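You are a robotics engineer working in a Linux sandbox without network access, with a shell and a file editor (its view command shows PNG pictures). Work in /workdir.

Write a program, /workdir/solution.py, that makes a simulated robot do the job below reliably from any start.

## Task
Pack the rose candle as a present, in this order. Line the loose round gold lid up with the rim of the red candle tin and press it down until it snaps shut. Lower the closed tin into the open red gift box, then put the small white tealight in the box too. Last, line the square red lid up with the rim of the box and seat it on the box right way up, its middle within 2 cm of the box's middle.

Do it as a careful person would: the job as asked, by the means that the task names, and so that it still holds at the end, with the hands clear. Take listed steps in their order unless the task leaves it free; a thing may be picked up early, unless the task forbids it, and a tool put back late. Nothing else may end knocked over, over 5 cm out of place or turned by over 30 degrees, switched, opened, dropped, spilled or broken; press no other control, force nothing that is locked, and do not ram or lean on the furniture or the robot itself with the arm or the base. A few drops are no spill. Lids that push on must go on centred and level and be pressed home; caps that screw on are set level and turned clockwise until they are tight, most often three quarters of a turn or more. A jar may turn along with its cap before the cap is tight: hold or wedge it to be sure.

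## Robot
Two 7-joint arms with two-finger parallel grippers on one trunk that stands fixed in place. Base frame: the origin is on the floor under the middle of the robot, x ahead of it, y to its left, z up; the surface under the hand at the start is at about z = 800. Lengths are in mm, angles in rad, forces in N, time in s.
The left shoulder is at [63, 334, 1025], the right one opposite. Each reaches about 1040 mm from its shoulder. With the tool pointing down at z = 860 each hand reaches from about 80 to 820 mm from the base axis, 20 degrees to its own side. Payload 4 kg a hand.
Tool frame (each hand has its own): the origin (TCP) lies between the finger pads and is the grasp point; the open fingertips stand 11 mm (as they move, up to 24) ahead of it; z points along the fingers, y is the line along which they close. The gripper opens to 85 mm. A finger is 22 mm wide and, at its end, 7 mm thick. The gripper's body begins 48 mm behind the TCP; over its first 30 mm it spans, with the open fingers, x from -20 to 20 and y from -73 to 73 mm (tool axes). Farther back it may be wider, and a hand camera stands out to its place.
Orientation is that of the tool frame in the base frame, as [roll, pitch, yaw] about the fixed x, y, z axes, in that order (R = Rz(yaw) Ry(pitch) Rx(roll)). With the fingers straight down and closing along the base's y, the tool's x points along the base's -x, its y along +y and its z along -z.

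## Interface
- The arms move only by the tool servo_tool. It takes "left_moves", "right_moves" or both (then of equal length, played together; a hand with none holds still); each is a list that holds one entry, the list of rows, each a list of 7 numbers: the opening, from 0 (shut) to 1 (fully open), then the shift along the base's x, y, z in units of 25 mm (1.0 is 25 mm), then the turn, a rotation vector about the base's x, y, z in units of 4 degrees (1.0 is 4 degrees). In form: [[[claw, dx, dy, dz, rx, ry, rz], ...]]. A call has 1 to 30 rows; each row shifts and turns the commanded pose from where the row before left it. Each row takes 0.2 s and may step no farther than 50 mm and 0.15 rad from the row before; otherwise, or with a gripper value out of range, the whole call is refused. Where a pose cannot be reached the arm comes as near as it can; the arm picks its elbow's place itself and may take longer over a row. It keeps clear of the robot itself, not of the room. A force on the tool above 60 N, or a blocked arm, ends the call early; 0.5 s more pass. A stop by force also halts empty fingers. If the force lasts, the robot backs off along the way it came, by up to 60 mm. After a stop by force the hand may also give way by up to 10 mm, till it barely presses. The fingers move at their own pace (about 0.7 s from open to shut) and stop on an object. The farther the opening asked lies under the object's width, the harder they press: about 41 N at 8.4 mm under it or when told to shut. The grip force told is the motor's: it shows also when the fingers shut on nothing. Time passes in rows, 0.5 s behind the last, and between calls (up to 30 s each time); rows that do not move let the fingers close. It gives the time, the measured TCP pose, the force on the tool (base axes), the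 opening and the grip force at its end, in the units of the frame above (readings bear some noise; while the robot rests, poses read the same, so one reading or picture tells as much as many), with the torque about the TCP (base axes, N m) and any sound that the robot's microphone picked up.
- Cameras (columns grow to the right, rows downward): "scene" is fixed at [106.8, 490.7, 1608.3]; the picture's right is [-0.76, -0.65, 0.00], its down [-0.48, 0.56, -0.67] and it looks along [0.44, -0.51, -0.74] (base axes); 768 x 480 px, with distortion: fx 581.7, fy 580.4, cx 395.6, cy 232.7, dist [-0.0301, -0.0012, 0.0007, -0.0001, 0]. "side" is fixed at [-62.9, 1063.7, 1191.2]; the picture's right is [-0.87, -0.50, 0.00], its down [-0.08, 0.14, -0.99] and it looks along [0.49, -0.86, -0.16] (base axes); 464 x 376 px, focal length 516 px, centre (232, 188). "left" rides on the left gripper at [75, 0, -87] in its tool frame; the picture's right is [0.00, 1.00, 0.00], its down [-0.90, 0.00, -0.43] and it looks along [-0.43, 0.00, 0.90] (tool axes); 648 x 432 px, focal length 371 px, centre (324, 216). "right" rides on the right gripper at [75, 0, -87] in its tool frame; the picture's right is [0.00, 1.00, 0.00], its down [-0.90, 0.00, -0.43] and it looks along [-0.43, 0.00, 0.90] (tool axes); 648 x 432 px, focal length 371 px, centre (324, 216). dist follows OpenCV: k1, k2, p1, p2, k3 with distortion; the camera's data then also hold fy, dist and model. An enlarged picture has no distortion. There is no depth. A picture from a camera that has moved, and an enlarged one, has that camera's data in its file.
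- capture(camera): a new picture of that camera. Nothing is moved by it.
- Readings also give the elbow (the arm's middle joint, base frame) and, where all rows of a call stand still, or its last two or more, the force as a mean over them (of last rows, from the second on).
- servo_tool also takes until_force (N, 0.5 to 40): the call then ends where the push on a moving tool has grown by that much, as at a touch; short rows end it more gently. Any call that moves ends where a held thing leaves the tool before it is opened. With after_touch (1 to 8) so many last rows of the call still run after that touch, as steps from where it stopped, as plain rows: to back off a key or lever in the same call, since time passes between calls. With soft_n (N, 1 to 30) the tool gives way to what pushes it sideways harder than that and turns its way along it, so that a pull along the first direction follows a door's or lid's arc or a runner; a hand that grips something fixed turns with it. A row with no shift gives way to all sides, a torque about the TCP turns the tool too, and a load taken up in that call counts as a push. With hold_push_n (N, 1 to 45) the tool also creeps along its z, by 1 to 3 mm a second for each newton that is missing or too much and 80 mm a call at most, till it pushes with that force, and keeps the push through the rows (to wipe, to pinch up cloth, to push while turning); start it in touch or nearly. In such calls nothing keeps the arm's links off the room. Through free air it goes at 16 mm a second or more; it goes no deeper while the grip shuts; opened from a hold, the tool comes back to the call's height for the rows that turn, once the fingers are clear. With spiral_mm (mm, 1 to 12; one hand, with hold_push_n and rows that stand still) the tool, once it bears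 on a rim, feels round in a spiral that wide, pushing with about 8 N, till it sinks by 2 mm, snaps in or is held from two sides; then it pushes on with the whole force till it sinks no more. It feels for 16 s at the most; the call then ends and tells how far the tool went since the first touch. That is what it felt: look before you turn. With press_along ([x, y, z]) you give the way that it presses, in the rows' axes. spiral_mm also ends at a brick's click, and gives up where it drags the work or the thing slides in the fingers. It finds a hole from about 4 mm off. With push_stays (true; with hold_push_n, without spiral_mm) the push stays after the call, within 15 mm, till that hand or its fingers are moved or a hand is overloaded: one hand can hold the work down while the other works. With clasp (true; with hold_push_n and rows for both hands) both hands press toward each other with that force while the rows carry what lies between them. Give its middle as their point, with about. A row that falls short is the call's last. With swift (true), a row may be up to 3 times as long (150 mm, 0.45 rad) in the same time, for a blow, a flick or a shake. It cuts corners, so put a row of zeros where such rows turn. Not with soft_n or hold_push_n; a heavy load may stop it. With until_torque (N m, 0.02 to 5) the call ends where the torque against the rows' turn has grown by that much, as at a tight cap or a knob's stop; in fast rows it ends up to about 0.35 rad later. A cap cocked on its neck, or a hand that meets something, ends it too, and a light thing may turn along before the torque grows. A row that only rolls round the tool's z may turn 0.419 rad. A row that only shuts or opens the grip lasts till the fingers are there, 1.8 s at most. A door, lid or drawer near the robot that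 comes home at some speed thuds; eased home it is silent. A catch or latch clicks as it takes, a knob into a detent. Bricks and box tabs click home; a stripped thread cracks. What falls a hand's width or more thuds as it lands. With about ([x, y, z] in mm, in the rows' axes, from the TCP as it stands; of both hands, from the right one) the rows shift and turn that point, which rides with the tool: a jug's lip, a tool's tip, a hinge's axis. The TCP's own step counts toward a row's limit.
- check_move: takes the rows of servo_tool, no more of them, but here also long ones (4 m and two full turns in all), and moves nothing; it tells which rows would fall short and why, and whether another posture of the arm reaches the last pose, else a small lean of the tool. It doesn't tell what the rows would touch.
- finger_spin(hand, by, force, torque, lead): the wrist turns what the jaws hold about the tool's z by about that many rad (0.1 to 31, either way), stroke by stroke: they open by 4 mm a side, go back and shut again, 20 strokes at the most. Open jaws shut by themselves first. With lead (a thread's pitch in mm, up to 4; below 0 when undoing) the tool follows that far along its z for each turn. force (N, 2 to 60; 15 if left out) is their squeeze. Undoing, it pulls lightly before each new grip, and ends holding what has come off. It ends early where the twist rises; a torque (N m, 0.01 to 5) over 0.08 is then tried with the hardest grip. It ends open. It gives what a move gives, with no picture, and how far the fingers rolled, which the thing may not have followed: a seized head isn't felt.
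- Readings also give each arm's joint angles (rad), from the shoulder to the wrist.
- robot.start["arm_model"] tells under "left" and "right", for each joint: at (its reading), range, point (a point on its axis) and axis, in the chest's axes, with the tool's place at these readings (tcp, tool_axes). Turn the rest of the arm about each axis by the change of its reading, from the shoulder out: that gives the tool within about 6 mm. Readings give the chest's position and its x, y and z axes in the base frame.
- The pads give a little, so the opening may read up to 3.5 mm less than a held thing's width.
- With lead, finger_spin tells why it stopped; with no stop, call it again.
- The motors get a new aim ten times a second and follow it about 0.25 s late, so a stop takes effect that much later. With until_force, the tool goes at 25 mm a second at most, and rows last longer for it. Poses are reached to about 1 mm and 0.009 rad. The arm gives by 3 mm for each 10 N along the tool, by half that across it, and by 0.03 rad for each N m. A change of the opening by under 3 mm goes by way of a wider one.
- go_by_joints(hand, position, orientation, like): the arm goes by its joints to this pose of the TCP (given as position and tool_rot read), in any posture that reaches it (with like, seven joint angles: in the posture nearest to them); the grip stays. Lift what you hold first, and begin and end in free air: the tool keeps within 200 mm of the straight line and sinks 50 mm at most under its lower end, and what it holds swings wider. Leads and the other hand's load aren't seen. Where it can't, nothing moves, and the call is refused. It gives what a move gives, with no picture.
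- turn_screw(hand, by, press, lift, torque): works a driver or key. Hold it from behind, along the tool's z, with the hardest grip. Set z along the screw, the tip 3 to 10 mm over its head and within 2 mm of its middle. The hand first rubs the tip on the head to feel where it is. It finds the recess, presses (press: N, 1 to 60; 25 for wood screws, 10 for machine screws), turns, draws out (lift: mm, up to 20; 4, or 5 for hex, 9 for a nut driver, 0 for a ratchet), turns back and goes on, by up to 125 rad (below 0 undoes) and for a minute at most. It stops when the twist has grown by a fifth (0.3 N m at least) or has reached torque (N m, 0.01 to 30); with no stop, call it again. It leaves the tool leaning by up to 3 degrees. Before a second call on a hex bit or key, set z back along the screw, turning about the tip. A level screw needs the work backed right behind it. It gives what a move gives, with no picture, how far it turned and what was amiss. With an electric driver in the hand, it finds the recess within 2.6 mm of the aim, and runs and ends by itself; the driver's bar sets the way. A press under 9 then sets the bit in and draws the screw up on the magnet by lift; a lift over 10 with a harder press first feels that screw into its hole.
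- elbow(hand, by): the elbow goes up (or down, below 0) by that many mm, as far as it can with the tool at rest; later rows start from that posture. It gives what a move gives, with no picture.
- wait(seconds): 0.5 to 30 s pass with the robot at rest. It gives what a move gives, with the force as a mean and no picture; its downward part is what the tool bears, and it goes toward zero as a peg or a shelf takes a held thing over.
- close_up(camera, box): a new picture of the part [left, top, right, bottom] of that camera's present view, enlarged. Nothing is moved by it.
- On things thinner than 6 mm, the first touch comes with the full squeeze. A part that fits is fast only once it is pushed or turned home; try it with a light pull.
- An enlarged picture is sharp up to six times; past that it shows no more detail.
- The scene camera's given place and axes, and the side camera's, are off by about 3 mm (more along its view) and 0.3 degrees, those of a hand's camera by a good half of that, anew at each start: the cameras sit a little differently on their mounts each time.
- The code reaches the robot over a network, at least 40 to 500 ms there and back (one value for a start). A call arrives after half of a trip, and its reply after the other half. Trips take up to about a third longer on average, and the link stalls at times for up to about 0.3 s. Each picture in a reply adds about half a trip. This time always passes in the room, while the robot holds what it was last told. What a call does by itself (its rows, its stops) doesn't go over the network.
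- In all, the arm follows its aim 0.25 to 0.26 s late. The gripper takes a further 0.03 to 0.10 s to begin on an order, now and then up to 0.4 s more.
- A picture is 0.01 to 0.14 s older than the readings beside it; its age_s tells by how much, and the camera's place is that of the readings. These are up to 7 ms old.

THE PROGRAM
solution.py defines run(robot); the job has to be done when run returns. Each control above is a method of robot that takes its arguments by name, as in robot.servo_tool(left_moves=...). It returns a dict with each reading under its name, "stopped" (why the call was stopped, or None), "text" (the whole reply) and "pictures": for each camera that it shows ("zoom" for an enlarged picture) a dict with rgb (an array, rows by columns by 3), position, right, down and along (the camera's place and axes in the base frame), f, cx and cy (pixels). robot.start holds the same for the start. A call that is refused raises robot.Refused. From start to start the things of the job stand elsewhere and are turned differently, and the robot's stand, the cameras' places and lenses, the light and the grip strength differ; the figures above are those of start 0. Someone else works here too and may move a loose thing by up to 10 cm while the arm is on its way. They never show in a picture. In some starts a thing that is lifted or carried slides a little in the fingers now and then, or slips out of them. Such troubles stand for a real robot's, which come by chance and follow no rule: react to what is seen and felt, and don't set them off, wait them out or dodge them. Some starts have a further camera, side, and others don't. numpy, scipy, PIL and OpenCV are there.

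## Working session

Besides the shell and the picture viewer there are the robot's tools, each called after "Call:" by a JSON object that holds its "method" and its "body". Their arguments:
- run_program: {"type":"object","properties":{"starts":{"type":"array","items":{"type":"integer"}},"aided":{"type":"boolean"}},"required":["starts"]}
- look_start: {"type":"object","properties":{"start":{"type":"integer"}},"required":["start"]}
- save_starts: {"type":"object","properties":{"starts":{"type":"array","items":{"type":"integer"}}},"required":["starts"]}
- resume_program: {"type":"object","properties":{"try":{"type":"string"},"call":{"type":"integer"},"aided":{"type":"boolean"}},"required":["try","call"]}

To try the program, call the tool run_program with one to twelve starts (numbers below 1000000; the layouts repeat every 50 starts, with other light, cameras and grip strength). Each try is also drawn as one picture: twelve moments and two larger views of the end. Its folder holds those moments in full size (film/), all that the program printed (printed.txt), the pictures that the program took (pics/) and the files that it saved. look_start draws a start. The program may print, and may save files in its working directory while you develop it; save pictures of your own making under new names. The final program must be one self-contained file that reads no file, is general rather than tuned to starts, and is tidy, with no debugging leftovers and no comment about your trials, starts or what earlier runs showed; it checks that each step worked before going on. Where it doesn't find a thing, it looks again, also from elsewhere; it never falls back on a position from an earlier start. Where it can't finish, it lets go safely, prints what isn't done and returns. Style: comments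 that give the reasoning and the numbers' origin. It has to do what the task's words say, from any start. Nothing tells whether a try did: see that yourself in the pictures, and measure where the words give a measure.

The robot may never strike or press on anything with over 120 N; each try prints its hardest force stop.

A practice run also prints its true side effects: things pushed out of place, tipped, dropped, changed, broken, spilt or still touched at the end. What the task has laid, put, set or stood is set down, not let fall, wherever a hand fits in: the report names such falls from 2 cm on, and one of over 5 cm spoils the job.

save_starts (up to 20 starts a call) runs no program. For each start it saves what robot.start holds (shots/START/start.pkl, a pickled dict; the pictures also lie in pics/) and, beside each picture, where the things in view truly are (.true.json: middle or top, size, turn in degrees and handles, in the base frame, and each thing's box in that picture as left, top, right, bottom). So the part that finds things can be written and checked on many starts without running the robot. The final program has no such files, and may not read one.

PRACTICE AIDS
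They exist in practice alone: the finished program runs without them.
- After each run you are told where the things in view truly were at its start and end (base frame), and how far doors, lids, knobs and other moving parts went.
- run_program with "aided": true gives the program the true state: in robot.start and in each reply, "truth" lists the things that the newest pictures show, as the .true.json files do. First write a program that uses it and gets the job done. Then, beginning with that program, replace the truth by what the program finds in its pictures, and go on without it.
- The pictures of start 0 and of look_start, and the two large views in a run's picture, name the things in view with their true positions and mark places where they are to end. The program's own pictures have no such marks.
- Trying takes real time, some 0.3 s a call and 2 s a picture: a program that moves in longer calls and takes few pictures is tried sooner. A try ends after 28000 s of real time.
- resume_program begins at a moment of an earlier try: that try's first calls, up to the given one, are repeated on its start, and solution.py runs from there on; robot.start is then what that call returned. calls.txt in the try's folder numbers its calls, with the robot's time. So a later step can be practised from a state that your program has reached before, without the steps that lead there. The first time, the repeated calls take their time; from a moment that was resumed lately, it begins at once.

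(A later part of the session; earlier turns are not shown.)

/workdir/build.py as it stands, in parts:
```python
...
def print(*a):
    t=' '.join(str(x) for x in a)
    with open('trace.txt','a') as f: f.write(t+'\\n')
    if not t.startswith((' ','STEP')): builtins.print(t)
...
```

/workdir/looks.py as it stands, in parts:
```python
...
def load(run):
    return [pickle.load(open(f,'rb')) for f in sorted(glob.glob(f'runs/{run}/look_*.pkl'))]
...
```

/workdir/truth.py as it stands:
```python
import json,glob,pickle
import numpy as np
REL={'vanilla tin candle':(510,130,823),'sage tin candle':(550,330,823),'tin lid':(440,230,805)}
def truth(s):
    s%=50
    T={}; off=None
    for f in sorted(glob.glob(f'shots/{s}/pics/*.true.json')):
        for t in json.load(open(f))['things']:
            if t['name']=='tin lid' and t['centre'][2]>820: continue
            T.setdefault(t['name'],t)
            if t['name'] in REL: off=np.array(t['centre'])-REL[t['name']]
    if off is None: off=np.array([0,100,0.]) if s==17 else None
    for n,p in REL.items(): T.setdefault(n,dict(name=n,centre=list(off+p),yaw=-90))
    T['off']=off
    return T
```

Call:
{"method": "run_program", "body": {"starts": [30,31,32,33,34,35,36,37,38,39]}}

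```text
start 30: the program ran to its end; ended at 290 s after 136 calls; force stops 0; side effects: none; picture: runs/027_start30/film.png
truly, at the start (base frame, mm): rose tin candle middle [842.0, 216.0, 823.0], turned -66.0 degrees; gift box middle [558.0, -46.0, 848.0], turned 103.0 degrees; tealight middle [511.0, 102.0, 808.0], turned -50.0 degrees; box lid middle [624.0, -264.0, 826.0], turned -32.0 degrees; tin lid middle [540.0, 230.0, 805.0], turned -90.0 degrees; tin lid middle [650.0, 330.0, 844.0], turned -90.0 degrees; vanilla tin candle middle [610.0, 130.0, 823.0], turned -90.0 degrees; sage tin candle middle [650.0, 330.0, 823.0], turned -90.0 degrees
truly, at the end (base frame, mm): rose tin candle middle [572.0, -30.0, 827.0], turned -16.0 degrees; gift box middle [560.0, -48.0, 848.0], turned 103.0 degrees; tealight middle [571.0, -32.0, 862.0], turned -87.0 degrees; box lid middle [560.0, -48.0, 897.0], turned -77.0 degrees; taper candle middle [569.0, 490.0, 809.0], turned 5.0 degrees
truly, parts that move: top sideboard drawer slides from 0 (shut) to 308 (open) mm: 0 at the start, 0 to 0 on the way, 0 at the end; middle sideboard drawer slides from 0 (shut) to 308 (open) mm: 0 at the start, 0 to 0 on the way, 0 at the end
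The present is packed.

start 31: the program ran to its end; ended at 295 s after 133 calls; force stops 0; side effects: none; picture: runs/027_start31/film.png
truly, at the start (base frame, mm): rose tin candle middle [643.0, 488.0, 823.0], turned -13.0 degrees; gift box middle [511.0, -35.0, 848.0], turned 40.0 degrees; tealight middle [689.0, 7.0, 808.0], turned -143.0 degrees; box lid middle [634.0, -242.0, 826.0], turned 166.0 degrees; tin lid middle [490.0, 280.0, 805.0], turned -90.0 degrees; tin lid middle [600.0, 380.0, 844.0], turned -90.0 degrees; vanilla tin candle middle [560.0, 180.0, 823.0], turned -90.0 degrees; sage tin candle middle [600.0, 380.0, 823.0], turned -90.0 degrees; jar candle middle [728.0, 260.0, 1405.0], turned -90.0 degrees
truly, at the end (base frame, mm): rose tin candle middle [516.0, -35.0, 827.0], turned -14.0 degrees; gift box middle [515.0, -36.0, 848.0], turned 40.0 degrees; tealight middle [517.0, -34.0, 862.0], turned -141.0 degrees; box lid middle [516.0, -35.0, 897.0], turned 130.0 degrees; taper candle middle [519.0, 540.0, 809.0], turned 5.0 degrees; taper candle middle [579.0, 540.0, 809.0], turned 5.0 degrees; tin lid middle [600.0, 380.0, 844.0], turned -90.0 degrees
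truly, parts that move: top sideboard drawer slides from 0 (shut) to 308 (open) mm: 0 at the start, 0 to 0 on the way, 0 at the end; right sideboard door turns from 0 (shut) to 108 (open) degrees: 0 at the start, 0 to 0 on the way, 0 at the end
The present is packed.

start 32: the program ran to its end; ended at 288 s after 127 calls; force stops 0; side effects: none; picture: runs/027_start32/film.png
truly, at the start (base frame, mm): rose tin candle middle [805.0, 354.0, 823.0], turned -51.0 degrees; gift box middle [529.0, 25.0, 848.0], turned -25.0 degrees; tealight middle [622.0, 339.0, 808.0], turned -25.0 degrees; box lid middle [510.0, -229.0, 826.0], turned 28.0 degrees; tin lid middle [490.0, 330.0, 805.0], turned -90.0 degrees; vanilla tin candle middle [560.0, 230.0, 823.0], turned -90.0 degrees; tin lid middle [600.0, 430.0, 844.0], turned -90.0 degrees; sage tin candle middle [600.0, 430.0, 823.0], turned -90.0 degrees
truly, at the end (base frame, mm): rose tin candle middle [553.0, 36.0, 827.0], turned -50.0 degrees; gift box middle [533.0, 27.0, 848.0], turned -24.0 degrees; tealight middle [553.0, 36.0, 862.0], turned -54.0 degrees; box lid middle [532.0, 27.0, 897.0], turned 67.0 degrees; taper candle middle [519.0, 590.0, 809.0], turned 5.0 degrees; tin lid middle [600.0, 430.0, 844.0], turned -90.0 degrees; taper candle middle [579.0, 590.0, 809.0], turned 5.0 degrees; sage tin candle middle [600.0, 430.0, 823.0], turned -90.0 degrees
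The present is packed.

start 33: the program ran to its end; ended at 408 s after 148 calls; force stops 0; side effects: none; picture: runs/027_start33/film.png
truly, at the start (base frame, mm): rose tin candle middle [652.0, 119.0, 823.0], turned 103.0 degrees; gift box middle [470.0, -12.0, 848.0], turned 120.0 degrees; tealight middle [413.0, 164.0, 808.0], turned -15.0 degrees; box lid middle [577.0, -214.0, 826.0], turned -171.0 degrees; tin lid middle [440.0, 280.0, 805.0], turned -90.0 degrees; vanilla tin candle middle [510.0, 180.0, 823.0], turned -90.0 degrees; tin lid middle [550.0, 380.0, 844.0], turned -90.0 degrees; sage tin candle middle [550.0, 380.0, 823.0], turned -90.0 degrees; glass storage jar middle [678.0, 80.0, 1442.0], turned -90.0 degrees
truly, at the end (base frame, mm): rose tin candle middle [500.0, 30.0, 827.0], turned 139.0 degrees; gift box middle [499.0, 27.0, 848.0], turned 117.0 degrees; tealight middle [499.0, 30.0, 862.0], turned -8.0 degrees; box lid middle [478.0, -4.0, 916.0], turned -148.0 degrees; taper candle middle [469.0, 540.0, 809.0], turned 5.0 degrees; taper candle middle [529.0, 540.0, 809.0], turned 5.0 degrees; tin lid middle [550.0, 380.0, 844.0], turned -90.0 degrees; sage tin candle middle [550.0, 380.0, 823.0], turned -90.0 degrees
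truly, parts that move: top sideboard drawer slides from 0 (shut) to 308 (open) mm: 0 at the start, 0 to 0 on the way, 0 at the end; middle sideboard drawer slides from 0 (shut) to 308 (open) mm: 0 at the start, 0 to 0 on the way, 0 at the end; right sideboard door turns from 0 (shut) to 108 (open) degrees: 0 at the start, 0 to 0 on the way, 0 at the end
Setback: the box lid slipped out of the fingers.
Setback: the box lid does not sit in the hand as it was taken.
Setback: no clear way was found for the right hand.
Setback: no clear way was found for the right hand.
Setback: no clear way was found for the right hand.
Setback: no clear way was found for the right hand.
Setback: no clear way was found for the right hand.
Not done: put lid on box.

start 34: the program ran to its end; ended at 293 s after 127 calls; force stops 0; side effects: none; picture: runs/027_start34/film.png
truly, at the start (base frame, mm): rose tin candle middle [772.0, 366.0, 823.0], turned 39.0 degrees; gift box middle [752.0, 6.0, 848.0], turned 179.0 degrees; tealight middle [504.0, -56.0, 808.0], turned 51.0 degrees; box lid middle [559.0, -197.0, 826.0], turned 29.0 degrees; taper candle middle [569.0, 540.0, 809.0], turned 5.0 degrees; vanilla tin candle middle [610.0, 180.0, 823.0], turned -90.0 degrees
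truly, at the end (base frame, mm): rose tin candle middle [771.0, -7.0, 827.0], turned 37.0 degrees; gift box middle [756.0, 10.0, 848.0], turned 179.0 degrees; tealight middle [770.0, -4.0, 862.0], turned 111.0 degrees; box lid middle [756.0, 10.0, 897.0], turned 179.0 degrees; taper candle middle [569.0, 540.0, 809.0], turned 5.0 degrees
truly, parts that move: top sideboard drawer slides from 0 (shut) to 308 (open) mm: 0 at the start, 0 to 0 on the way, 0 at the end; middle sideboard drawer slides from 0 (shut) to 308 (open) mm: 0 at the start, 0 to 0 on the way, 0 at the end; right sideboard door turns from 0 (shut) to 108 (open) degrees: 0 at the start, 0 to 0 on the way, 0 at the end
The present is packed.

start 35: the program ran to its end; ended at 259 s after 128 calls; force stops 0; side effects: none; picture: runs/027_start35/film.png
truly, at the start (base frame, mm): rose tin candle middle [752.0, 182.0, 823.0], turned -30.0 degrees; gift box middle [517.0, -101.0, 848.0], turned -128.0 degrees; tealight middle [523.0, 57.0, 808.0], turned 51.0 degrees; box lid middle [654.0, -279.0, 826.0], turned -87.0 degrees; tin lid middle [490.0, 230.0, 805.0], turned -90.0 degrees; vanilla tin candle middle [560.0, 130.0, 823.0], turned -90.0 degrees; tin lid middle [600.0, 330.0, 844.0], turned -90.0 degrees; sage tin candle middle [600.0, 330.0, 823.0], turned -90.0 degrees; glass storage jar middle [728.0, 30.0, 1442.0], turned -90.0 degrees
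truly, at the end (base frame, mm): rose tin candle middle [538.0, -98.0, 827.0], turned -42.0 degrees; gift box middle [522.0, -100.0, 848.0], turned -128.0 degrees; tealight middle [541.0, -96.0, 862.0], turned 56.0 degrees; box lid middle [523.0, -99.0, 897.0], turned -39.0 degrees; taper candle middle [519.0, 490.0, 809.0], turned 5.0 degrees; taper candle middle [579.0, 490.0, 809.0], turned 5.0 degrees; tin lid middle [600.0, 330.0, 844.0], turned -90.0 degrees
truly, parts that move: top sideboard drawer slides from 0 (shut) to 308 (open) mm: 0 at the start, 0 to 0 on the way, 0 at the end; right sideboard door turns from 0 (shut) to 108 (open) degrees: 0 at the start, 0 to 0 on the way, 0 at the end
The present is packed.

start 36: the program ran to its end; ended at 371 s after 158 calls; force stops 0; side effects: none; picture: runs/027_start36/film.png
truly, at the start (base frame, mm): rose tin candle middle [701.0, 101.0, 823.0], turned 120.0 degrees; gift box middle [559.0, -49.0, 848.0], turned 77.0 degrees; tealight middle [726.0, -46.0, 808.0], turned -20.0 degrees; box lid middle [645.0, -300.0, 826.0], turned -85.0 degrees; tin lid middle [540.0, 230.0, 805.0], turned -90.0 degrees; vanilla tin candle middle [610.0, 130.0, 823.0], turned -90.0 degrees; tin lid middle [650.0, 330.0, 844.0], turned -90.0 degrees; sage tin candle middle [650.0, 330.0, 823.0], turned -90.0 degrees
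truly, at the end (base frame, mm): rose tin candle middle [565.0, -48.0, 827.0], turned 152.0 degrees; gift box middle [563.0, -46.0, 848.0], turned 78.0 degrees; tealight middle [564.0, -49.0, 862.0], turned -20.0 degrees; box lid middle [563.0, -46.0, 897.0], turned -102.0 degrees; taper candle middle [569.0, 490.0, 809.0], turned 5.0 degrees
truly, parts that move: right sideboard door turns from 0 (shut) to 108 (open) degrees: 0 at the start, 0 to 0 on the way, 0 at the end
Setback: the closed tin slipped out of the fingers.
The present is packed.

start 37: the program ran to its end; ended at 309 s after 146 calls; force stops 0; side effects: none; picture: runs/027_start37/film.png
truly, at the start (base frame, mm): rose tin candle middle [771.0, 211.0, 823.0], turned -41.0 degrees; gift box middle [554.0, -57.0, 848.0], turned 178.0 degrees; tealight middle [666.0, -22.0, 808.0], turned -10.0 degrees; box lid middle [664.0, -257.0, 826.0], turned 76.0 degrees; tin lid middle [490.0, 280.0, 805.0], turned -90.0 degrees; vanilla tin candle middle [560.0, 180.0, 823.0], turned -90.0 degrees
truly, at the end (base frame, mm): rose tin candle middle [571.0, -39.0, 827.0], turned -22.0 degrees; gift box middle [556.0, -51.0, 848.0], turned 177.0 degrees; tealight middle [572.0, -38.0, 862.0], turned 9.0 degrees; box lid middle [556.0, -51.0, 897.0], turned -3.0 degrees; taper candle middle [519.0, 540.0, 809.0], turned 5.0 degrees; taper candle middle [579.0, 540.0, 809.0], turned 5.0 degrees; tin lid middle [600.0, 380.0, 844.0], turned -90.0 degrees
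truly, parts that move: top sideboard drawer slides from 0 (shut) to 308 (open) mm: 0 at the start, 0 to 0 on the way, 0 at the end; middle sideboard drawer slides from 0 (shut) to 308 (open) mm: 0 at the start, 0 to 0 on the way, 0 at the end
The present is packed.

start 38: the program ran to its end; ended at 332 s after 149 calls; force stops 0; side effects: none; picture: runs/027_start38/film.png
truly, at the start (base frame, mm): rose tin candle middle [773.0, 163.0, 823.0], turned -39.0 degrees; gift box middle [525.0, 10.0, 848.0], turned -84.0 degrees; tealight middle [679.0, 231.0, 808.0], turned 25.0 degrees; box lid middle [598.0, -222.0, 826.0], turned -53.0 degrees; tin lid middle [490.0, 280.0, 805.0], turned -90.0 degrees; vanilla tin candle middle [560.0, 180.0, 823.0], turned -90.0 degrees; tin lid middle [600.0, 380.0, 844.0], turned -90.0 degrees; sage tin candle middle [600.0, 380.0, 823.0], turned -90.0 degrees
truly, at the end (base frame, mm): rose tin candle middle [538.0, 21.0, 827.0], turned -7.0 degrees; gift box middle [528.0, 6.0, 848.0], turned -82.0 degrees; tealight middle [539.0, 21.0, 862.0], turned 30.0 degrees; box lid middle [528.0, 6.0, 897.0], turned -82.0 degrees; taper candle middle [519.0, 540.0, 809.0], turned 5.0 degrees; taper candle middle [579.0, 540.0, 809.0], turned 5.0 degrees; tin lid middle [600.0, 380.0, 844.0], turned -90.0 degrees
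truly, parts that move: top sideboard drawer slides from 0 (shut) to 308 (open) mm: 0 at the start, 0 to 0 on the way, 0 at the end
Setback: the fingers shut to 0 mm, which is not the tealight's width.
The present is packed.

start 39: the program ran to its end; ended at 364 s after 152 calls; force stops 0; side effects: none; picture: runs/027_start39/film.png
truly, at the start (base frame, mm): rose tin candle middle [739.0, 178.0, 823.0], turned 147.0 degrees; gift box middle [572.0, 40.0, 848.0], turned 174.0 degrees; tealight middle [454.0, -76.0, 808.0], turned -140.0 degrees; box lid middle [607.0, -176.0, 826.0], turned -154.0 degrees; vanilla tin candle middle [510.0, 180.0, 823.0], turned -90.0 degrees; tin lid middle [440.0, 280.0, 805.0], turned -90.0 degrees; jar candle middle [678.0, 260.0, 1405.0], turned -90.0 degrees; tin lid middle [550.0, 380.0, 844.0], turned -90.0 degrees; sage tin candle middle [550.0, 380.0, 823.0], turned -90.0 degrees; glass storage jar middle [678.0, 80.0, 1442.0], turned -90.0 degrees
truly, at the end (base frame, mm): rose tin candle middle [590.0, 56.0, 827.0], turned -174.0 degrees; gift box middle [575.0, 43.0, 848.0], turned 175.0 degrees; tealight middle [590.0, 55.0, 862.0], turned 150.0 degrees; box lid middle [575.0, 43.0, 897.0], turned 175.0 degrees
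truly, parts that move: top sideboard drawer slides from 0 (shut) to 308 (open) mm: 0 at the start, 0 to 0 on the way, 0 at the end; middle sideboard drawer slides from 0 (shut) to 308 (open) mm: 0 at the start, 0 to 0 on the way, 0 at the end; right sideboard door turns from 0 (shut) to 108 (open) degrees: 0 at the start, 0 to 0 on the way, 0 at the end
Setback: the closed tin slipped out of the fingers.
The present is packed.
```

View /workdir/runs/027_start33/film.png

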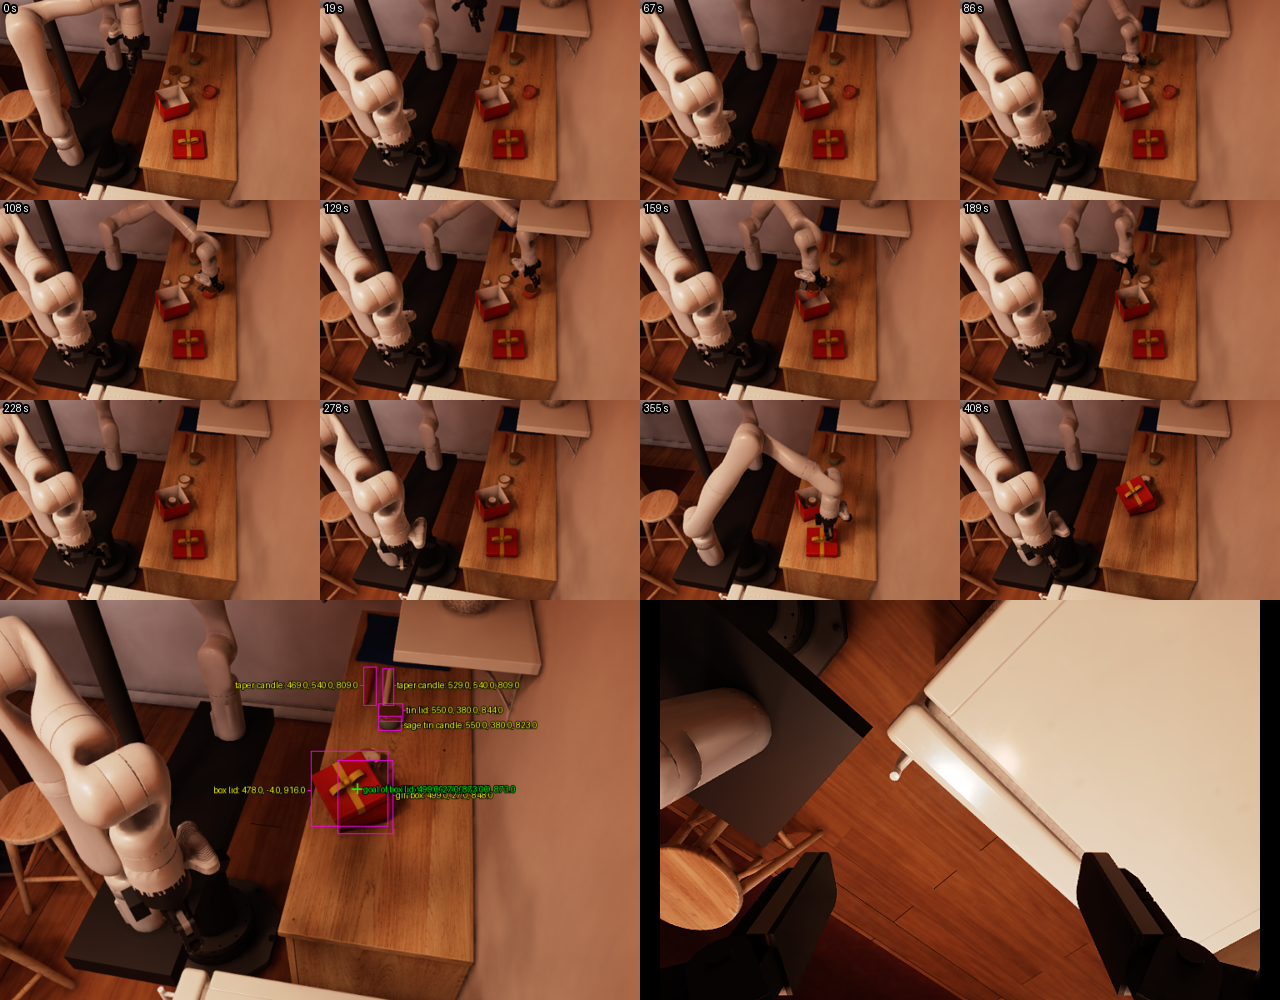

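```bash
cd /workdir; sed -n 95,150p runs/027_start33/calls.txt | tr '\n' ';'; ls runs/027_start33/pics | grep png | tail -16
```

```text
95 228.2 s servo_tool;96 230.1 s servo_tool;97 234.5 s servo_tool;98 234.9 s capture;99 237.9 s servo_tool;100 239.4 s servo_tool;101 239.8 s capture;102 246.1 s servo_tool;103 247.4 s servo_tool;104 250.2 s servo_tool;105 251.5 s servo_tool;106 253.8 s servo_tool;107 255.3 s servo_tool;108 261.6 s servo_tool;109 265.9 s servo_tool;110 267.2 s servo_tool;111 271.4 s servo_tool;112 273.7 s servo_tool;113 277.5 s servo_tool;114 280.3 s servo_tool;115 283.0 s servo_tool;116 283.4 s capture;117 286.7 s servo_tool;118 287.1 s capture;119 291.3 s servo_tool;120 297.4 s servo_tool;121 297.9 s capture;122 300.6 s servo_tool;123 301.0 s capture;124 304.8 s servo_tool;125 333.1 s servo_tool;126 337.3 s servo_tool;127 337.7 s capture;128 340.6 s servo_tool;129 342.2 s servo_tool;130 342.6 s capture;131 354.4 s servo_tool;132 355.8 s servo_tool;133 358.5 s servo_tool;134 359.8 s servo_tool;135 362.1 s servo_tool;136 363.7 s servo_tool;137 368.3 s servo_tool;138 373.3 s servo_tool;139 373.8 s capture;140 374.4 s capture;141 379.4 s servo_tool;142 393.7 s servo_tool;143 395.2 s servo_tool;144 397.3 s servo_tool;145 399.1 s servo_tool;146 401.1 s servo_tool;147 405.4 s servo_tool;148 407.9 s servo_tool;090_left.png
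094_left.png
098_left.png
107_left.png
116_left.png
117_left.png
122_right.png
125_right.png
143_left.png
145_left.png
149_right.png
151_right.png
156_right.png
159_right.png
170_left.png
171_right.png
```

```bash
cd /workdir && python3 - <<'EOF'
from PIL import Image
import json
fs=[f'runs/027_start33/pics/{n}.png' for n in ('125_right','149_right','156_right','159_right','170_left','171_right')]
ims=[Image.open(f).convert('RGB').resize((520,346)) for f in fs]
W=Image.new('RGB',(1560,692))
for i,im in enumerate(ims): W.paste(im,(520*(i%3),346*(i//3)))
W.save('/tmp/m.png')
for f in fs: print(f,json.load(open(f[:-3]+'json')))
EOF
```

```text
runs/027_start33/pics/125_right.png {'position': [667.6, -187.8, 975.5], 'right': [0.2959, -0.9552, 0.0037], 'down': [-0.8614, -0.2651, 0.4332], 'along': [-0.4129, -0.1315, -0.9013], 'f': 371.1, 'cx': 324.0, 'cy': 216.0, 'age_s': 0.027}
runs/027_start33/pics/149_right.png {'position': [292.1, -82.3, 1262.5], 'right': [0.0048, 1.0, 0.0034], 'down': [0.7578, -0.0058, 0.6524], 'along': [0.6525, -0.0005, -0.7579], 'f': 371.1, 'cx': 324.0, 'cy': 216.0, 'age_s': 0.025}
runs/027_start33/pics/156_right.png {'position': [616.9, -188.2, 999.9], 'right': [0.2653, -0.9642, 0.0059], 'down': [-0.8703, -0.2368, 0.4319], 'along': [-0.4149, -0.1197, -0.9019], 'f': 371.1, 'cx': 324.0, 'cy': 216.0, 'age_s': 0.052}
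runs/027_start33/pics/159_right.png {'position': [638.3, -184.3, 974.4], 'right': [0.2659, -0.964, 0.0056], 'down': [-0.8701, -0.2376, 0.4319], 'along': [-0.415, -0.1198, -0.9019], 'f': 371.1, 'cx': 324.0, 'cy': 216.0, 'age_s': 0.032}
runs/027_start33/pics/170_left.png {'position': [129.8, -7.9, 1097.4], 'right': [-0.0039, 1.0, 0.004], 'down': [0.3368, -0.0024, 0.9416], 'along': [0.9416, 0.005, -0.3368], 'f': 371.1, 'cx': 324.0, 'cy': 216.0, 'age_s': 0.035}
runs/027_start33/pics/171_right.png {'position': [543.5, 49.0, 1072.4], 'right': [0.6199, -0.7847, 0.0011], 'down': [-0.7066, -0.5577, 0.4355], 'along': [-0.3411, -0.2709, -0.9002], 'f': 371.1, 'cx': 324.0, 'cy': 216.0, 'age_s': 0.029}
```

View /tmp/m.png

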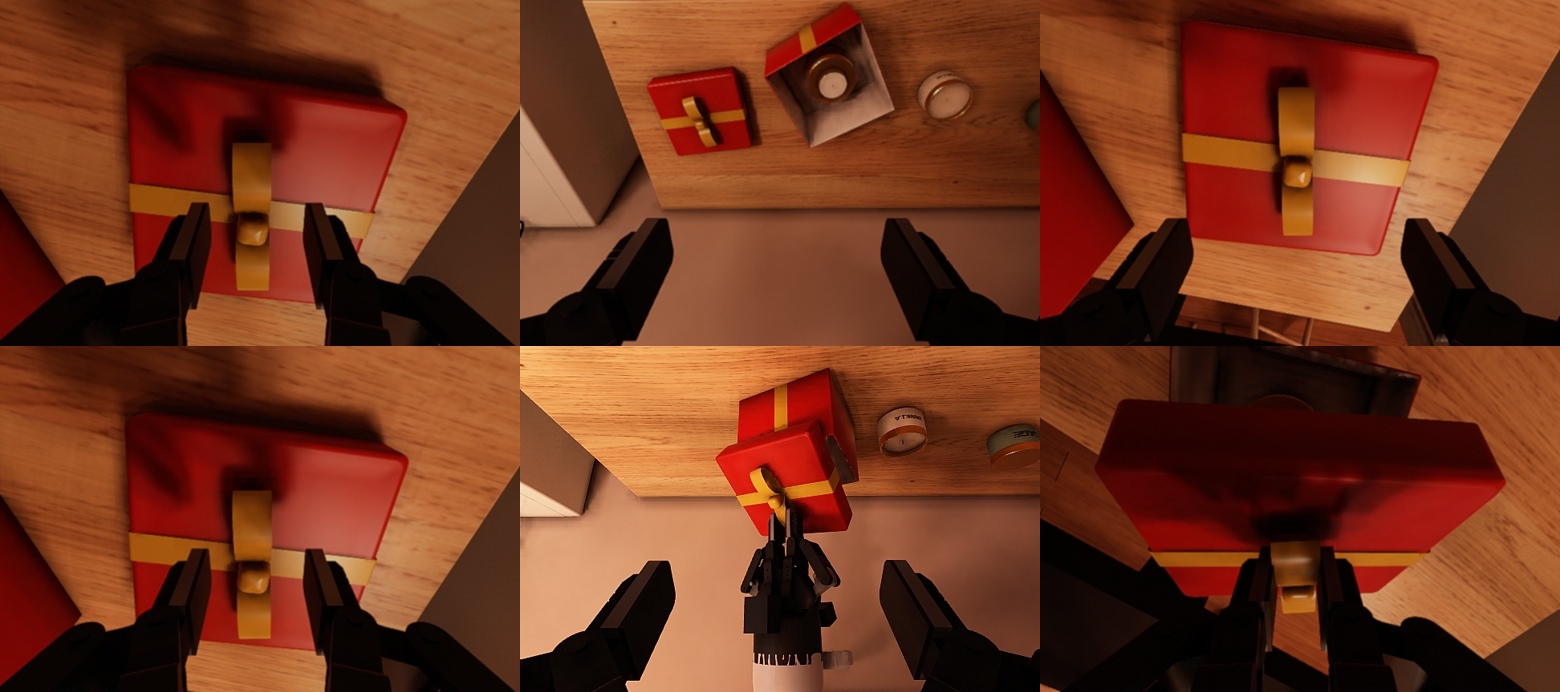

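```bash
cd /workdir && cat fake.py; cat rv.py; cat src/dev_drop.py
```

```text
"""Kinematic stand-in for the robot: exercises planning and logic only."""
import pickle,sys,time,os,traceback
import numpy as np
import solution as S
from solution import *
from truth import truth
from builtins import print
NM={'tin':'rose tin candle','box':'gift box','tealight':'tealight','box lid':'box lid','white tin':'vanilla tin candle','green tin':'sage tin candle','gold lid':'tin lid'}
CZ={'tin':23,'box':48,'tealight':8.4,'box lid':26,'white tin':23,'green tin':23,'gold lid':5.3}
def layout(i):
    T=truth(i%20); off=T['off']; th={}
    for k,n in NM.items():
        if n in T: th[k]=Thing(k,np.array([*T[n]['centre'][:2],800.]),T[n]['yaw'])
    if i>=20:
        rng=np.random.default_rng(i); wall=800+off[0]
        for k in('box','box lid','tin','tealight'): th.pop(k)
        for k,(x0,x1,y0,y1) in {'box':(85,300,-140,0),'box lid':(100,260,-345,-215),'tin':(38,365,50,450),'tealight':(25,290,-160,230)}.items():
            while True:
                t=Thing(k,np.array([380+off[0]+rng.uniform(x0,x1),off[1]+rng.uniform(y0,y1),800]),rng.uniform(-180,180))
                if k=='tin' and t.foot[1]>340+off[1] and t.foot[0]<590+off[0]: continue
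                if all(o.distance(t.outline(5)).min()>16 and np.linalg.norm(o.foot-t.foot)>o.shape.half+t.shape.half for o in th.values()) and t.foot[0]<790: break
            th[k]=t
    return th,800+off[0]
FALL=eval(os.environ.get('FALL','None'))
class Fake:
    class Refused(Exception): pass
    def __init__(s,i):
        s.start=pickle.load(open(f'shots/{i%20}/start.pkl','rb')); s.th,s.wall=layout(i); s.t=0; s.calls=0; s.i=i; s.fell=False
        s.st={}; s.closed=False; s.low=[100,100,100]
        for d in SIGN:
            a=Arm(s,d,None); s.st[d]=dict(p=a.frame[0],R=a.frame[1],h=a.pose[3],op=85.,held=None,q7=s.start[d+'_joint angles'][6])
        s.start['truth']=s.truth()
        for d in SIGN: s.start[d+'_joint angles']=[0]*6+[s.start[d+'_joint angles'][6]]
    def truth(s):
        return [dict(name=NM[k],centre=list((t.foot+UP*CZ[k]).round(1)),yaw=round(t.yaw,1),tilt=0,foot_top_z=[round(t.foot[2],1),0]) for k,t in s.th.items()]
    def reply(s,**k):
        r=dict(stopped=None,time=s.t,text='')
        for d,a in s.st.items():
            r.update({d+'_position':list(a['p']),d+'_tool_rot':list(Rotation.from_matrix(a['R']).as_euler('xyz')),d+'_opening':a['op'],d+'_force':[0,0,a.get('F',0)-(1.5 if a['held'] and s.closed and a['held'][0]=='gold lid' else 0)],d+'_joint angles':[0]*6+[a['q7']]})
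        r.update(k); return r
    def wait(s,seconds): return s.reply()
    def capture(s,camera):
        pic=dict(s.start['pictures'][camera]); pic['rgb']=pic['rgb'][:1,:1]
        return dict(pictures={camera:pic},truth=s.truth())
    def near(s,k,p,d): return np.hypot(*(s.th[k].foot-p)[:2])<d
    def support(s,k,foot,tilted):
        if k=='gold lid' and s.closed: return 38+(803 if s.near('box',foot,45) else 800)
        if k=='gold lid' and s.near('tin',foot,15): return 846 if tilted else 839.5
        if k=='tealight' and s.near('tin',foot,30): return s.th['tin'].foot[2]+49
        if k=='box lid' and s.near('box',foot,20): return 897 if tilted else 870.5
        return 800
    def servo_tool(s,left_moves=None,right_moves=None,**o):
        d='left' if left_moves else 'right'; rows=(left_moves or right_moves)[0]; a=s.st[d]; s.calls+=1; a['F']=0
        assert 1<=len(rows)<=30
        if 'hold_push_n' in o:
            if not s.closed and s.near('tin',a['p'],25) and s.near('tin',s.th['gold lid'].foot,5):
                s.closed=True; s.th['gold lid']=replace(s.th['gold lid'],foot=s.th['tin'].foot+UP*38); return s.reply(heard='snap')
            return s.reply()
        for row in rows:
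            assert np.linalg.norm(row[1:4])*25<=50 and np.radians(np.linalg.norm(row[4:])*4)<=.15 and 0<=row[0]<=1,row
            s.t+=.2; a['p']=a['p']+np.array(row[1:4])*25; a['R']=Rotation.from_rotvec(np.array(row[4:])*4,degrees=True).as_matrix()@a['R']
            R=a['R']; a['h']+=wrap(np.degrees(np.arctan2(-R[0,1],R[1,1]))-a['h'])
            pose=np.array([[*a['p'],a['h'],np.degrees(np.arctan2(R[:,2]@ahead(a['h']),-R[2,2]))]])
            _,_,roll,room=posture(d,pose); a['q7']=np.radians(180-roll[0])
            want=row[0]*85
            if a['held'] and want>a['op']+1:
                k=a['held'][0]; a['held']=None; t=s.th[k]
                if t.slant<15: s.th[k]=replace(t,tilt=(0.,0.))
                elif k=='gold lid' and not s.closed: s.th[k]=t.settled(800).shifted(unit(-t.axes[:,2]*(1,1,0))*28*(t.slant<100))
                if s.th['tin'].slant<15: s.th['tin']=replace(s.th['tin'],tilt=(0.,0.))
            if a['held'] and FALL and a['held'][0]==FALL[0].replace('closed tin','gold lid') and s.closed==(FALL[0]!='gold lid') and not s.fell and row[1]**2+row[2]**2>.2:
                s.fell=True; k=FALL[0]; rng=np.random.default_rng(s.i); a['held']=None; a['op']=0
                for _ in range(10000):
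                    t=Thing.lying(k,rng.uniform(0,360),FALL[1]).shifted([*(a['p'][:2]+rng.normal(0,60,2)),800])
                    if s.wall-400<t.foot[0]<s.wall-50 and all(o.distance(t.rims()).min()>5 and not o.covers(t.middle) for n,o in s.th.items() if n!=k and not(s.closed and n in('tin','gold lid'))): break
                if k=='closed tin': s.th['tin']=replace(t,kind='tin'); s.th['gold lid']=replace(t,kind='gold lid',foot=t.foot+38*t.axes[:,2])
                else: s.th[k]=t
                return s.reply(stopped='left the tool')
            if not a['held']:
                for k,w,z in (('gold lid',70,5),('tealight',38,9),('box lid',18,40)):
                    t=s.th[k]
                    if s.closed and k=='gold lid' and t.slant>15: z=-13.5
                    if want<w<=a['op'] and np.linalg.norm(t.foot+t.axes[:,2]*z-a['p']-R[:,2]*(fingertip(w)-7))<(30 if w==18 else 16):
                        a['held']=(k,(t.foot-a['p'])@R,R.T@t.axes); a['op']=w
                if not a['held']: a['op']=want
            if a['held']:
                k,f,A=a['held']; W=R@A; foot=a['p']+R@f; z=s.support(k,foot,W[2,2]<.9995)
                if W[2,2]<.9: z=800+foot[2]-(Thing.of('closed tin',foot-38*W[:,2],W) if s.closed and k=='gold lid' else Thing.of(k,foot,W)).lowest
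                hit=foot[2]<z and 'until_force' in o and row[3]<0 and not np.any(np.abs(row[4:])>1e-3)
                if hit: a['p']=a['p']+UP*(z-foot[2]); foot[2]=z
                s.th[k]=Thing.of(k,foot,W)
                if k=='gold lid' and s.closed: s.th['tin']=Thing.of('tin',foot-W[:,2]*38,W)
                if k=='gold lid' and not s.closed and foot[2]<843 and s.near('tin',foot,15): s.th['tin']=Thing('tin',np.array([*foot[:2],800]))
                if k=='box lid' and foot[2]<890 and s.near('box',foot,15): s.th['box']=replace(s.th['box'],foot=np.array([*foot[:2],800]))
                if hit: return s.reply(stopped='touch as was asked')
            elif 'until_force' in o and a['op']<1 and s.near('gold lid',a['p'],30):
                low=a['p'][2]+24.2*R[2,2]-11*abs(R[2,0]); z=s.th['gold lid'].top[2]+(s.th['gold lid'].slant>170)
                if low<z: a['p']=a['p']+UP*(z-low); return s.reply(stopped='touch as was asked')
        return s.reply()
class NoLook:
    def sees(s,p,o=()): return np.zeros(p.shape[:-1])
    def colour(s,n,p): return np.ones(p.shape[:-1])
class StubEyes:
    def __init__(s,robot,world,arms):
        s.r,s.world,s.arms=robot,world,arms; world.wall=robot.wall
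        s.mount={a.side:Camera.of(robot.start['pictures'][a.side]).seen_from(*a.frame) for a in arms}; s.doubted=set()
    def look(s,arm): return NoLook()
    def true(s,k):
        th=s.r.th
        t=replace(th['tin'],kind=k) if k=='closed tin' else th[k]
        old=s.world.things.get(k)
        if k=='gold lid' and (t.axes[:,2]@(old.axes[:,2] if old else UP))<0: t=t.flipped()
        return t
    def find(s,kind,*arms): s.world.move(s.true(kind)); return s.world[kind]
    def take_stock(s,looks):
        for k in SHAPES:
            if k not in (('tin','gold lid') if s.world.snapped else ('closed tin',)): s.world.things[k]=s.true(k)
        return []
S.Eyes=StubEyes; S.find_wall=lambda looks:None
def one(i):
    log=[]; S.print=lambda *a:log.append(' '.join(map(str,a)))
    f=Fake(i); t0=time.time()
    try: S.run(f)
    except Exception: log.append(traceback.format_exc())
    open(f'/tmp/fake_{i}.txt','w').write('\n'.join(log))
    return i,round(time.time()-t0),round(f.t),[l for l in log if not l.startswith((' ','STEP'))],sum(l.startswith('  set aside') for l in log),[round(t.slant) for t in f.th.values() if t.slant>5]
if __name__=='__main__':
    from multiprocessing import Pool
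    with Pool(2) as p:
        for r in p.imap(one,eval(sys.argv[1])):
            if r[3][bool(FALL):]!=['The present is packed.'] or r[5] or len(sys.argv)>2: print(*r,flush=True)
"""helpers: rebuild state from view_NN.pkl"""
import sys,pickle; sys.path.insert(0,'src')
import numpy as np
from d_eyes import *
np.set_printoptions(suppress=True,linewidth=200,precision=1)
class A(Arm):
    def __init__(s,side,w,d):
        s.side=side; s.world=w; s._p=np.array(d['pose'],float); s._f=d['frame']; s._o=d['opening']; s.load=d['load'] and Load(**{k:v for k,v in d['load'].items() if k in Load.__dataclass_fields__})
    pose=property(lambda s:s._p); opening=property(lambda s:s._o); frame=property(lambda s:s._f)
def state(run,n):
    r=pickle.load(open(f'runs/{run}/view_{n:02d}.pkl','rb'))
    w=World(); w.wall=r['wall']; w.carried=r['carried']; w.dropped=r.get('dropped',set())
    for k,(f,y,t) in r['things'].items(): w.things[k]=Thing(k,f,y,t)
    arms=[A(s,w,r['arms'][s]) for s in SIGN]; arms[0].other,arms[1].other=arms[::-1]
    e=Eyes.__new__(Eyes); e.world=w; e.arms=arms; e.doubted=set(); e.guesses={}; e.wood=r['wood']; e.mount={k:Camera(**v) for k,v in r['mount'].items()}
    arm=arms[r['side']=='right']
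    return w,arms,e,e.look(arm,r['picture']),r
def show(run,ns,out='/tmp/m.png',cols=2,extra=()):
    from PIL import Image,ImageDraw
    ims=[]
    for n in ns:
        w,arms,e,look,r=state(run,n); im=Image.fromarray(r['picture']['rgb']); d=ImageDraw.Draw(im)
        for t,c in [(t,(0,255,0)) for t in w.things.values()]+[(a.held,(0,255,255)) for a in arms if a.load]+[(t,(255,255,0)) for t in extra]:
            for s in edges(t,look.camera.place):
                if ((s-look.camera.place)@look.camera.axes[:,2]).min()>20: d.line([tuple(p) for p in look.camera.project(s)],fill=c)
        d.text((3,3),f'{run} view {n}',fill=(0,255,255)); ims.append(im)
    W=Image.new('RGB',(648*cols,432*((len(ims)+cols-1)//cols)))
    for i,im in enumerate(ims): W.paste(im,(648*(i%cols),432*(i//cols)))
    W.save(out)
if __name__=='__main__': show(sys.argv[1],[int(a) for a in sys.argv[2:]])

DROPPED=set(); _travel=Arm.travel
def travel(self,goal):
    kind=self.load and self.load.kind
    if not kind or kind in DROPPED or kind not in DROP: return _travel(self,goal)
    DROPPED.add(kind)
    rng=np.random.default_rng(int(abs(self.robot.start['left_position'][0]*10))+len(DROPPED)+SEED)
    start=self.pose; poses=[start]
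    for corner in self.route(start,goal):
        poses+=[*between(start,corner,30.0),corner]; start=corner
    n=int(rng.uniform(.2,1)*len(poses)); width=self.load.width; rows=[]; aim=self.aim
    for i,p in enumerate((poses+[poses[-1]]*5)[:n+4]):
        sw=Rotation.from_matrix(attitude(p)@aim[1].T).as_rotvec(degrees=True)
        rows.append([0 if i<n-1 else min(1,(width+5)/85),*((p[:3]-aim[0])/25).tolist(),*(sw/4).tolist()]); aim=p[:3],attitude(p)
    for i in range(0,len(rows),30): self.reply=self.robot.servo_tool(**{self.side+'_moves':[rows[i:i+30]]})
    self.aim=self.frame; self.claw=width+5; self.load=None; self.world.dropped.add(kind)
    raise Setback(f'DROP {kind} at row {n} of {len(poses)}, {poses[n-1][:3].round()}')
Arm.travel=travel
```

```bash
cd /workdir && grep -h "in hand box lid" runs/02[045]_*/trace.txt runs/01[45]_*/trace.txt 2>/dev/null | sed 's/  in hand box lid foot change//' | cut -c1-110 | awk '{print}' | head -70; grep -l "slipped" runs/*/printed.txt | grep -v "02[123]_" | while read f; do echo $f $(grep slipped $f); done
```

```text
 [-0.4 -0.3 -0.4] lean 0.2 twist -0.5 tilt [-0.3 -0.6] sharp 0.52 suits 0.63
 [ 0.6 -0.2 -0.6] lean -0.6 twist 0.0 tilt [-0.2  0.3] sharp 0.39 suits 0.76
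 [-0.6  0.  -0.4] lean -0.7 twist -0.2 tilt [-0.1 -0.9] sharp 0.51 suits 0.81
 [-0.4 -0.2 -0.3] lean 0.5 twist 0.2 tilt [0.7 0.5] sharp 0.42 suits 0.59
 [-0.3 -0.3 -0.3] lean 0.4 twist -0.5 tilt [-0.2 -0.3] sharp 0.49 suits 0.72
 [-2.3 -1.2 -0.8] lean -2.6 twist 0.3 tilt [1.9 2.5] sharp 0.54 suits 0.66
 [-0.1 -0.1  0.4] lean 0.2 twist 0.0 tilt [ 1.5 -0. ] sharp 0.53 suits 0.65
 [-12.6  -1.1   9.9] lean -8.7 twist 0.2 tilt [1.8 8.4] sharp 0.50 suits 0.76
 [-0.   0.  -0.1] lean 0.3 twist 0.1 tilt [ 0.3 -0.4] sharp 0.52 suits 0.75
 [ 0.  -0.2 -0.3] lean 0.5 twist -0.1 tilt [ 0.2 -0.5] sharp 0.59 suits 0.75
 [-2.8 -0.7 -1.5] lean -3.9 twist -0.2 tilt [0.9 4.4] sharp 0.52 suits 0.56
 [-0.  -0.1  0.6] lean 1.2 twist -0.1 tilt [ 1.1 -1.3] sharp 0.52 suits 0.57
 [-1.4 -1.1 -1.2] lean -1.8 twist -0.0 tilt [2.2 1.6] sharp 0.54 suits 0.61
 [-0.3 -0.5 -0.5] lean -0.5 twist -0.3 tilt [-0.4  0.4] sharp 0.56 suits 0.72
 [ 4.1  1.2 -0.4] lean 2.2 twist -0.0 tilt [1.8 2.7] sharp 0.49 suits 0.67
 [-0.1 -0.2 -0.6] lean -0.2 twist -0.4 tilt [-1.  -0.2] sharp 0.51 suits 0.60
 [ 1.5  0.5 -0.4] lean -0.5 twist -0.4 tilt [ 0.4 -0.6] sharp 0.48 suits 0.71
 [ 0.2  0.  -0.8] lean 0.3 twist 0.2 tilt [-1.2  0.6] sharp 0.51 suits 0.68
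 [-1.9 -1.7 -0.6] lean -1.7 twist 0.2 tilt [ 2.5 -0.6] sharp 0.51 suits 0.84
 [ 2.9 -0.2  0.7] lean 3.9 twist 0.1 tilt [ 2.6 -3. ] sharp 0.44 suits 0.77
 [-0.3 -0.3 -0.1] lean 0.0 twist 0.3 tilt [-0.4 -0.3] sharp 0.44 suits 0.73
 [ 1.7  0.6 -1. ] lean 4.3 twist -0.0 tilt [0.7 4. ] sharp 0.47 suits 0.69
 [0.1 0.1 0.2] lean 0.3 twist -0.0 tilt [0.8 0.1] sharp 0.48 suits 0.69
 [-4.  -1.5 -1.3] lean -4.4 twist -0.1 tilt [-0.7  4.4] sharp 0.56 suits 0.76
 [ 0.   0.  -0.1] lean -0.0 twist -0.0 tilt [1.5 1. ] sharp 0.56 suits 0.73
 [ 0.1  0.2 -0.3] lean 0.5 twist -0.1 tilt [ 0.1 -0.3] sharp 0.54 suits 0.71
 [-5.3 -2.2 -3.1] lean -5.4 twist 0.6 tilt [-0.8  5.8] sharp 0.58 suits 0.72
 [-0.1 -0.1  0.2] lean -0.1 twist -0.1 tilt [1.9 1.2] sharp 0.59 suits 0.74
 [-0.6 -0.9  0.6] lean -0.5 twist 0.2 tilt [0.4 0.3] sharp 0.50 suits 0.55
 [-0.5 -0.2 -0.3] lean -0.3 twist -0.5 tilt [ 0.5 -0.6] sharp 0.48 suits 0.76
 [-0.2 -0.3 -0. ] lean -0.7 twist -0.0 tilt [-0.2 -0.7] sharp 0.44 suits 0.65
 [-6.6 -2.5 -0. ] lean -7.3 twist 0.0 tilt [3.7 6.6] sharp 0.49 suits 0.65
 [-0.1 -0.8  1. ] lean 0.2 twist -0.0 tilt [ 2.1 -0.8] sharp 0.48 suits 0.65
 [-0.1 -0.4 -0.4] lean 0.4 twist -0.5 tilt [-0.1 -0.5] sharp 0.53 suits 0.76
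 [-1.6 -1.9 -0.5] lean -2.0 twist -0.5 tilt [0.  2.5] sharp 0.50 suits 0.63
 [-0.   0.1  0.3] lean 0.1 twist -0.2 tilt [ 0.1 -0.3] sharp 0.42 suits 0.79
 [-0.1 -0.6  0.1] lean -0.2 twist -0.3 tilt [ 0.4 -0.5] sharp 0.49 suits 0.70
 [8.8 1.6 4.6] lean 11.0 twist 0.4 tilt [11.  -0.3] sharp 0.39 suits 0.66
 [ 2.5 -1.9  1.5] lean 3.5 twist 0.3 tilt [ 3.8 -1.5] sharp 0.43 suits 0.71
 [-0.4  0.   0. ] lean -0.4 twist -0.7 tilt [-0.1 -2.5] sharp 0.45 suits 0.72
 [ 0.7  0.1 -0.4] lean 0.2 twist -0.5 tilt [-0.2 -0.2] sharp 0.51 suits 0.68
 [-0.3  0.  -0.5] lean -0.3 twist -0.3 tilt [-0.1  0.3] sharp 0.52 suits 0.67
 [-0.2 -0.   0.6] lean -0.5 twist -0.3 tilt [-0.4 -0.7] sharp 0.47 suits 0.77
 [ 0.9 -0.9 -0.3] lean -0.2 twist -0.3 tilt [ 0.3 -0.3] sharp 0.43 suits 0.73
 [ 1.7 -0.1 -0.3] lean 0.2 twist 0.3 tilt [-0.4 -0.1] sharp 0.50 suits 0.71
 [ 0.2 -0.2 -0.4] lean 0.1 twist -0.2 tilt [-0.4  0.2] sharp 0.44 suits 0.80
 [-1.  -0.4  1. ] lean 0.2 twist -0.5 tilt [-0.  -0.3] sharp 0.48 suits 0.63
 [-0.3  0.5 -0.8] lean -0.2 twist 0.0 tilt [-0.5  0.3] sharp 0.50 suits 0.59
 [ 0.1  0.  -0.4] lean 0.1 twist -0.2 tilt [-0.3 -0.1] sharp 0.49 suits 0.60
 [ 0.3  0.1 -0.4] lean 0.5 twist -0.9 tilt [-0.2 -0.6] sharp 0.53 suits 0.62
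 [ 1.   0.1 -0.5] lean -0.8 twist -1.0 tilt [ 0.1 -0.6] sharp 0.50 suits 0.77
 [ 0.4 -0.2 -0.2] lean -0.3 twist -0.6 tilt [-0.2 -0.2] sharp 0.46 suits 0.83
 [-0.2 -0.4  0.1] lean -0.7 twist -0.7 tilt [-0.  -0.6] sharp 0.48 suits 0.75
 [-0.5 -0.2 -0.7] lean -0.0 twist -0.0 tilt [-0.1 -0. ] sharp 0.55 suits 0.65
 [ 1.  -0.5  0. ] lean -0.6 twist -0.6 tilt [-0.2 -0.4] sharp 0.47 suits 0.78
 [-13.3   1.4   1.1] lean -8.9 twist -8.0 tilt [-6.4  6.3] sharp 0.54 suits 0.75
 [ 0.1 -0.2 -0.8] lean -0.4 twist -0.4 tilt [0.1 0.4] sharp 0.53 suits 0.58
runs/011_start10/printed.txt SETBACK the gold lid slipped out of the fingers
runs/011_start8/printed.txt SETBACK the box lid slipped out of the fingers
runs/012_start12/printed.txt SETBACK the closed tin slipped out of the fingers
runs/015_start12/printed.txt Setback: the closed tin slipped out of the fingers.
runs/015_start8/printed.txt Setback: the box lid slipped out of the fingers.
runs/025_start117/printed.txt Setback: the closed tin slipped out of the fingers.
runs/027_start33/printed.txt Setback: the box lid slipped out of the fingers.
runs/027_start36/printed.txt Setback: the closed tin slipped out of the fingers.
runs/027_start39/printed.txt Setback: the closed tin slipped out of the fingers.
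```

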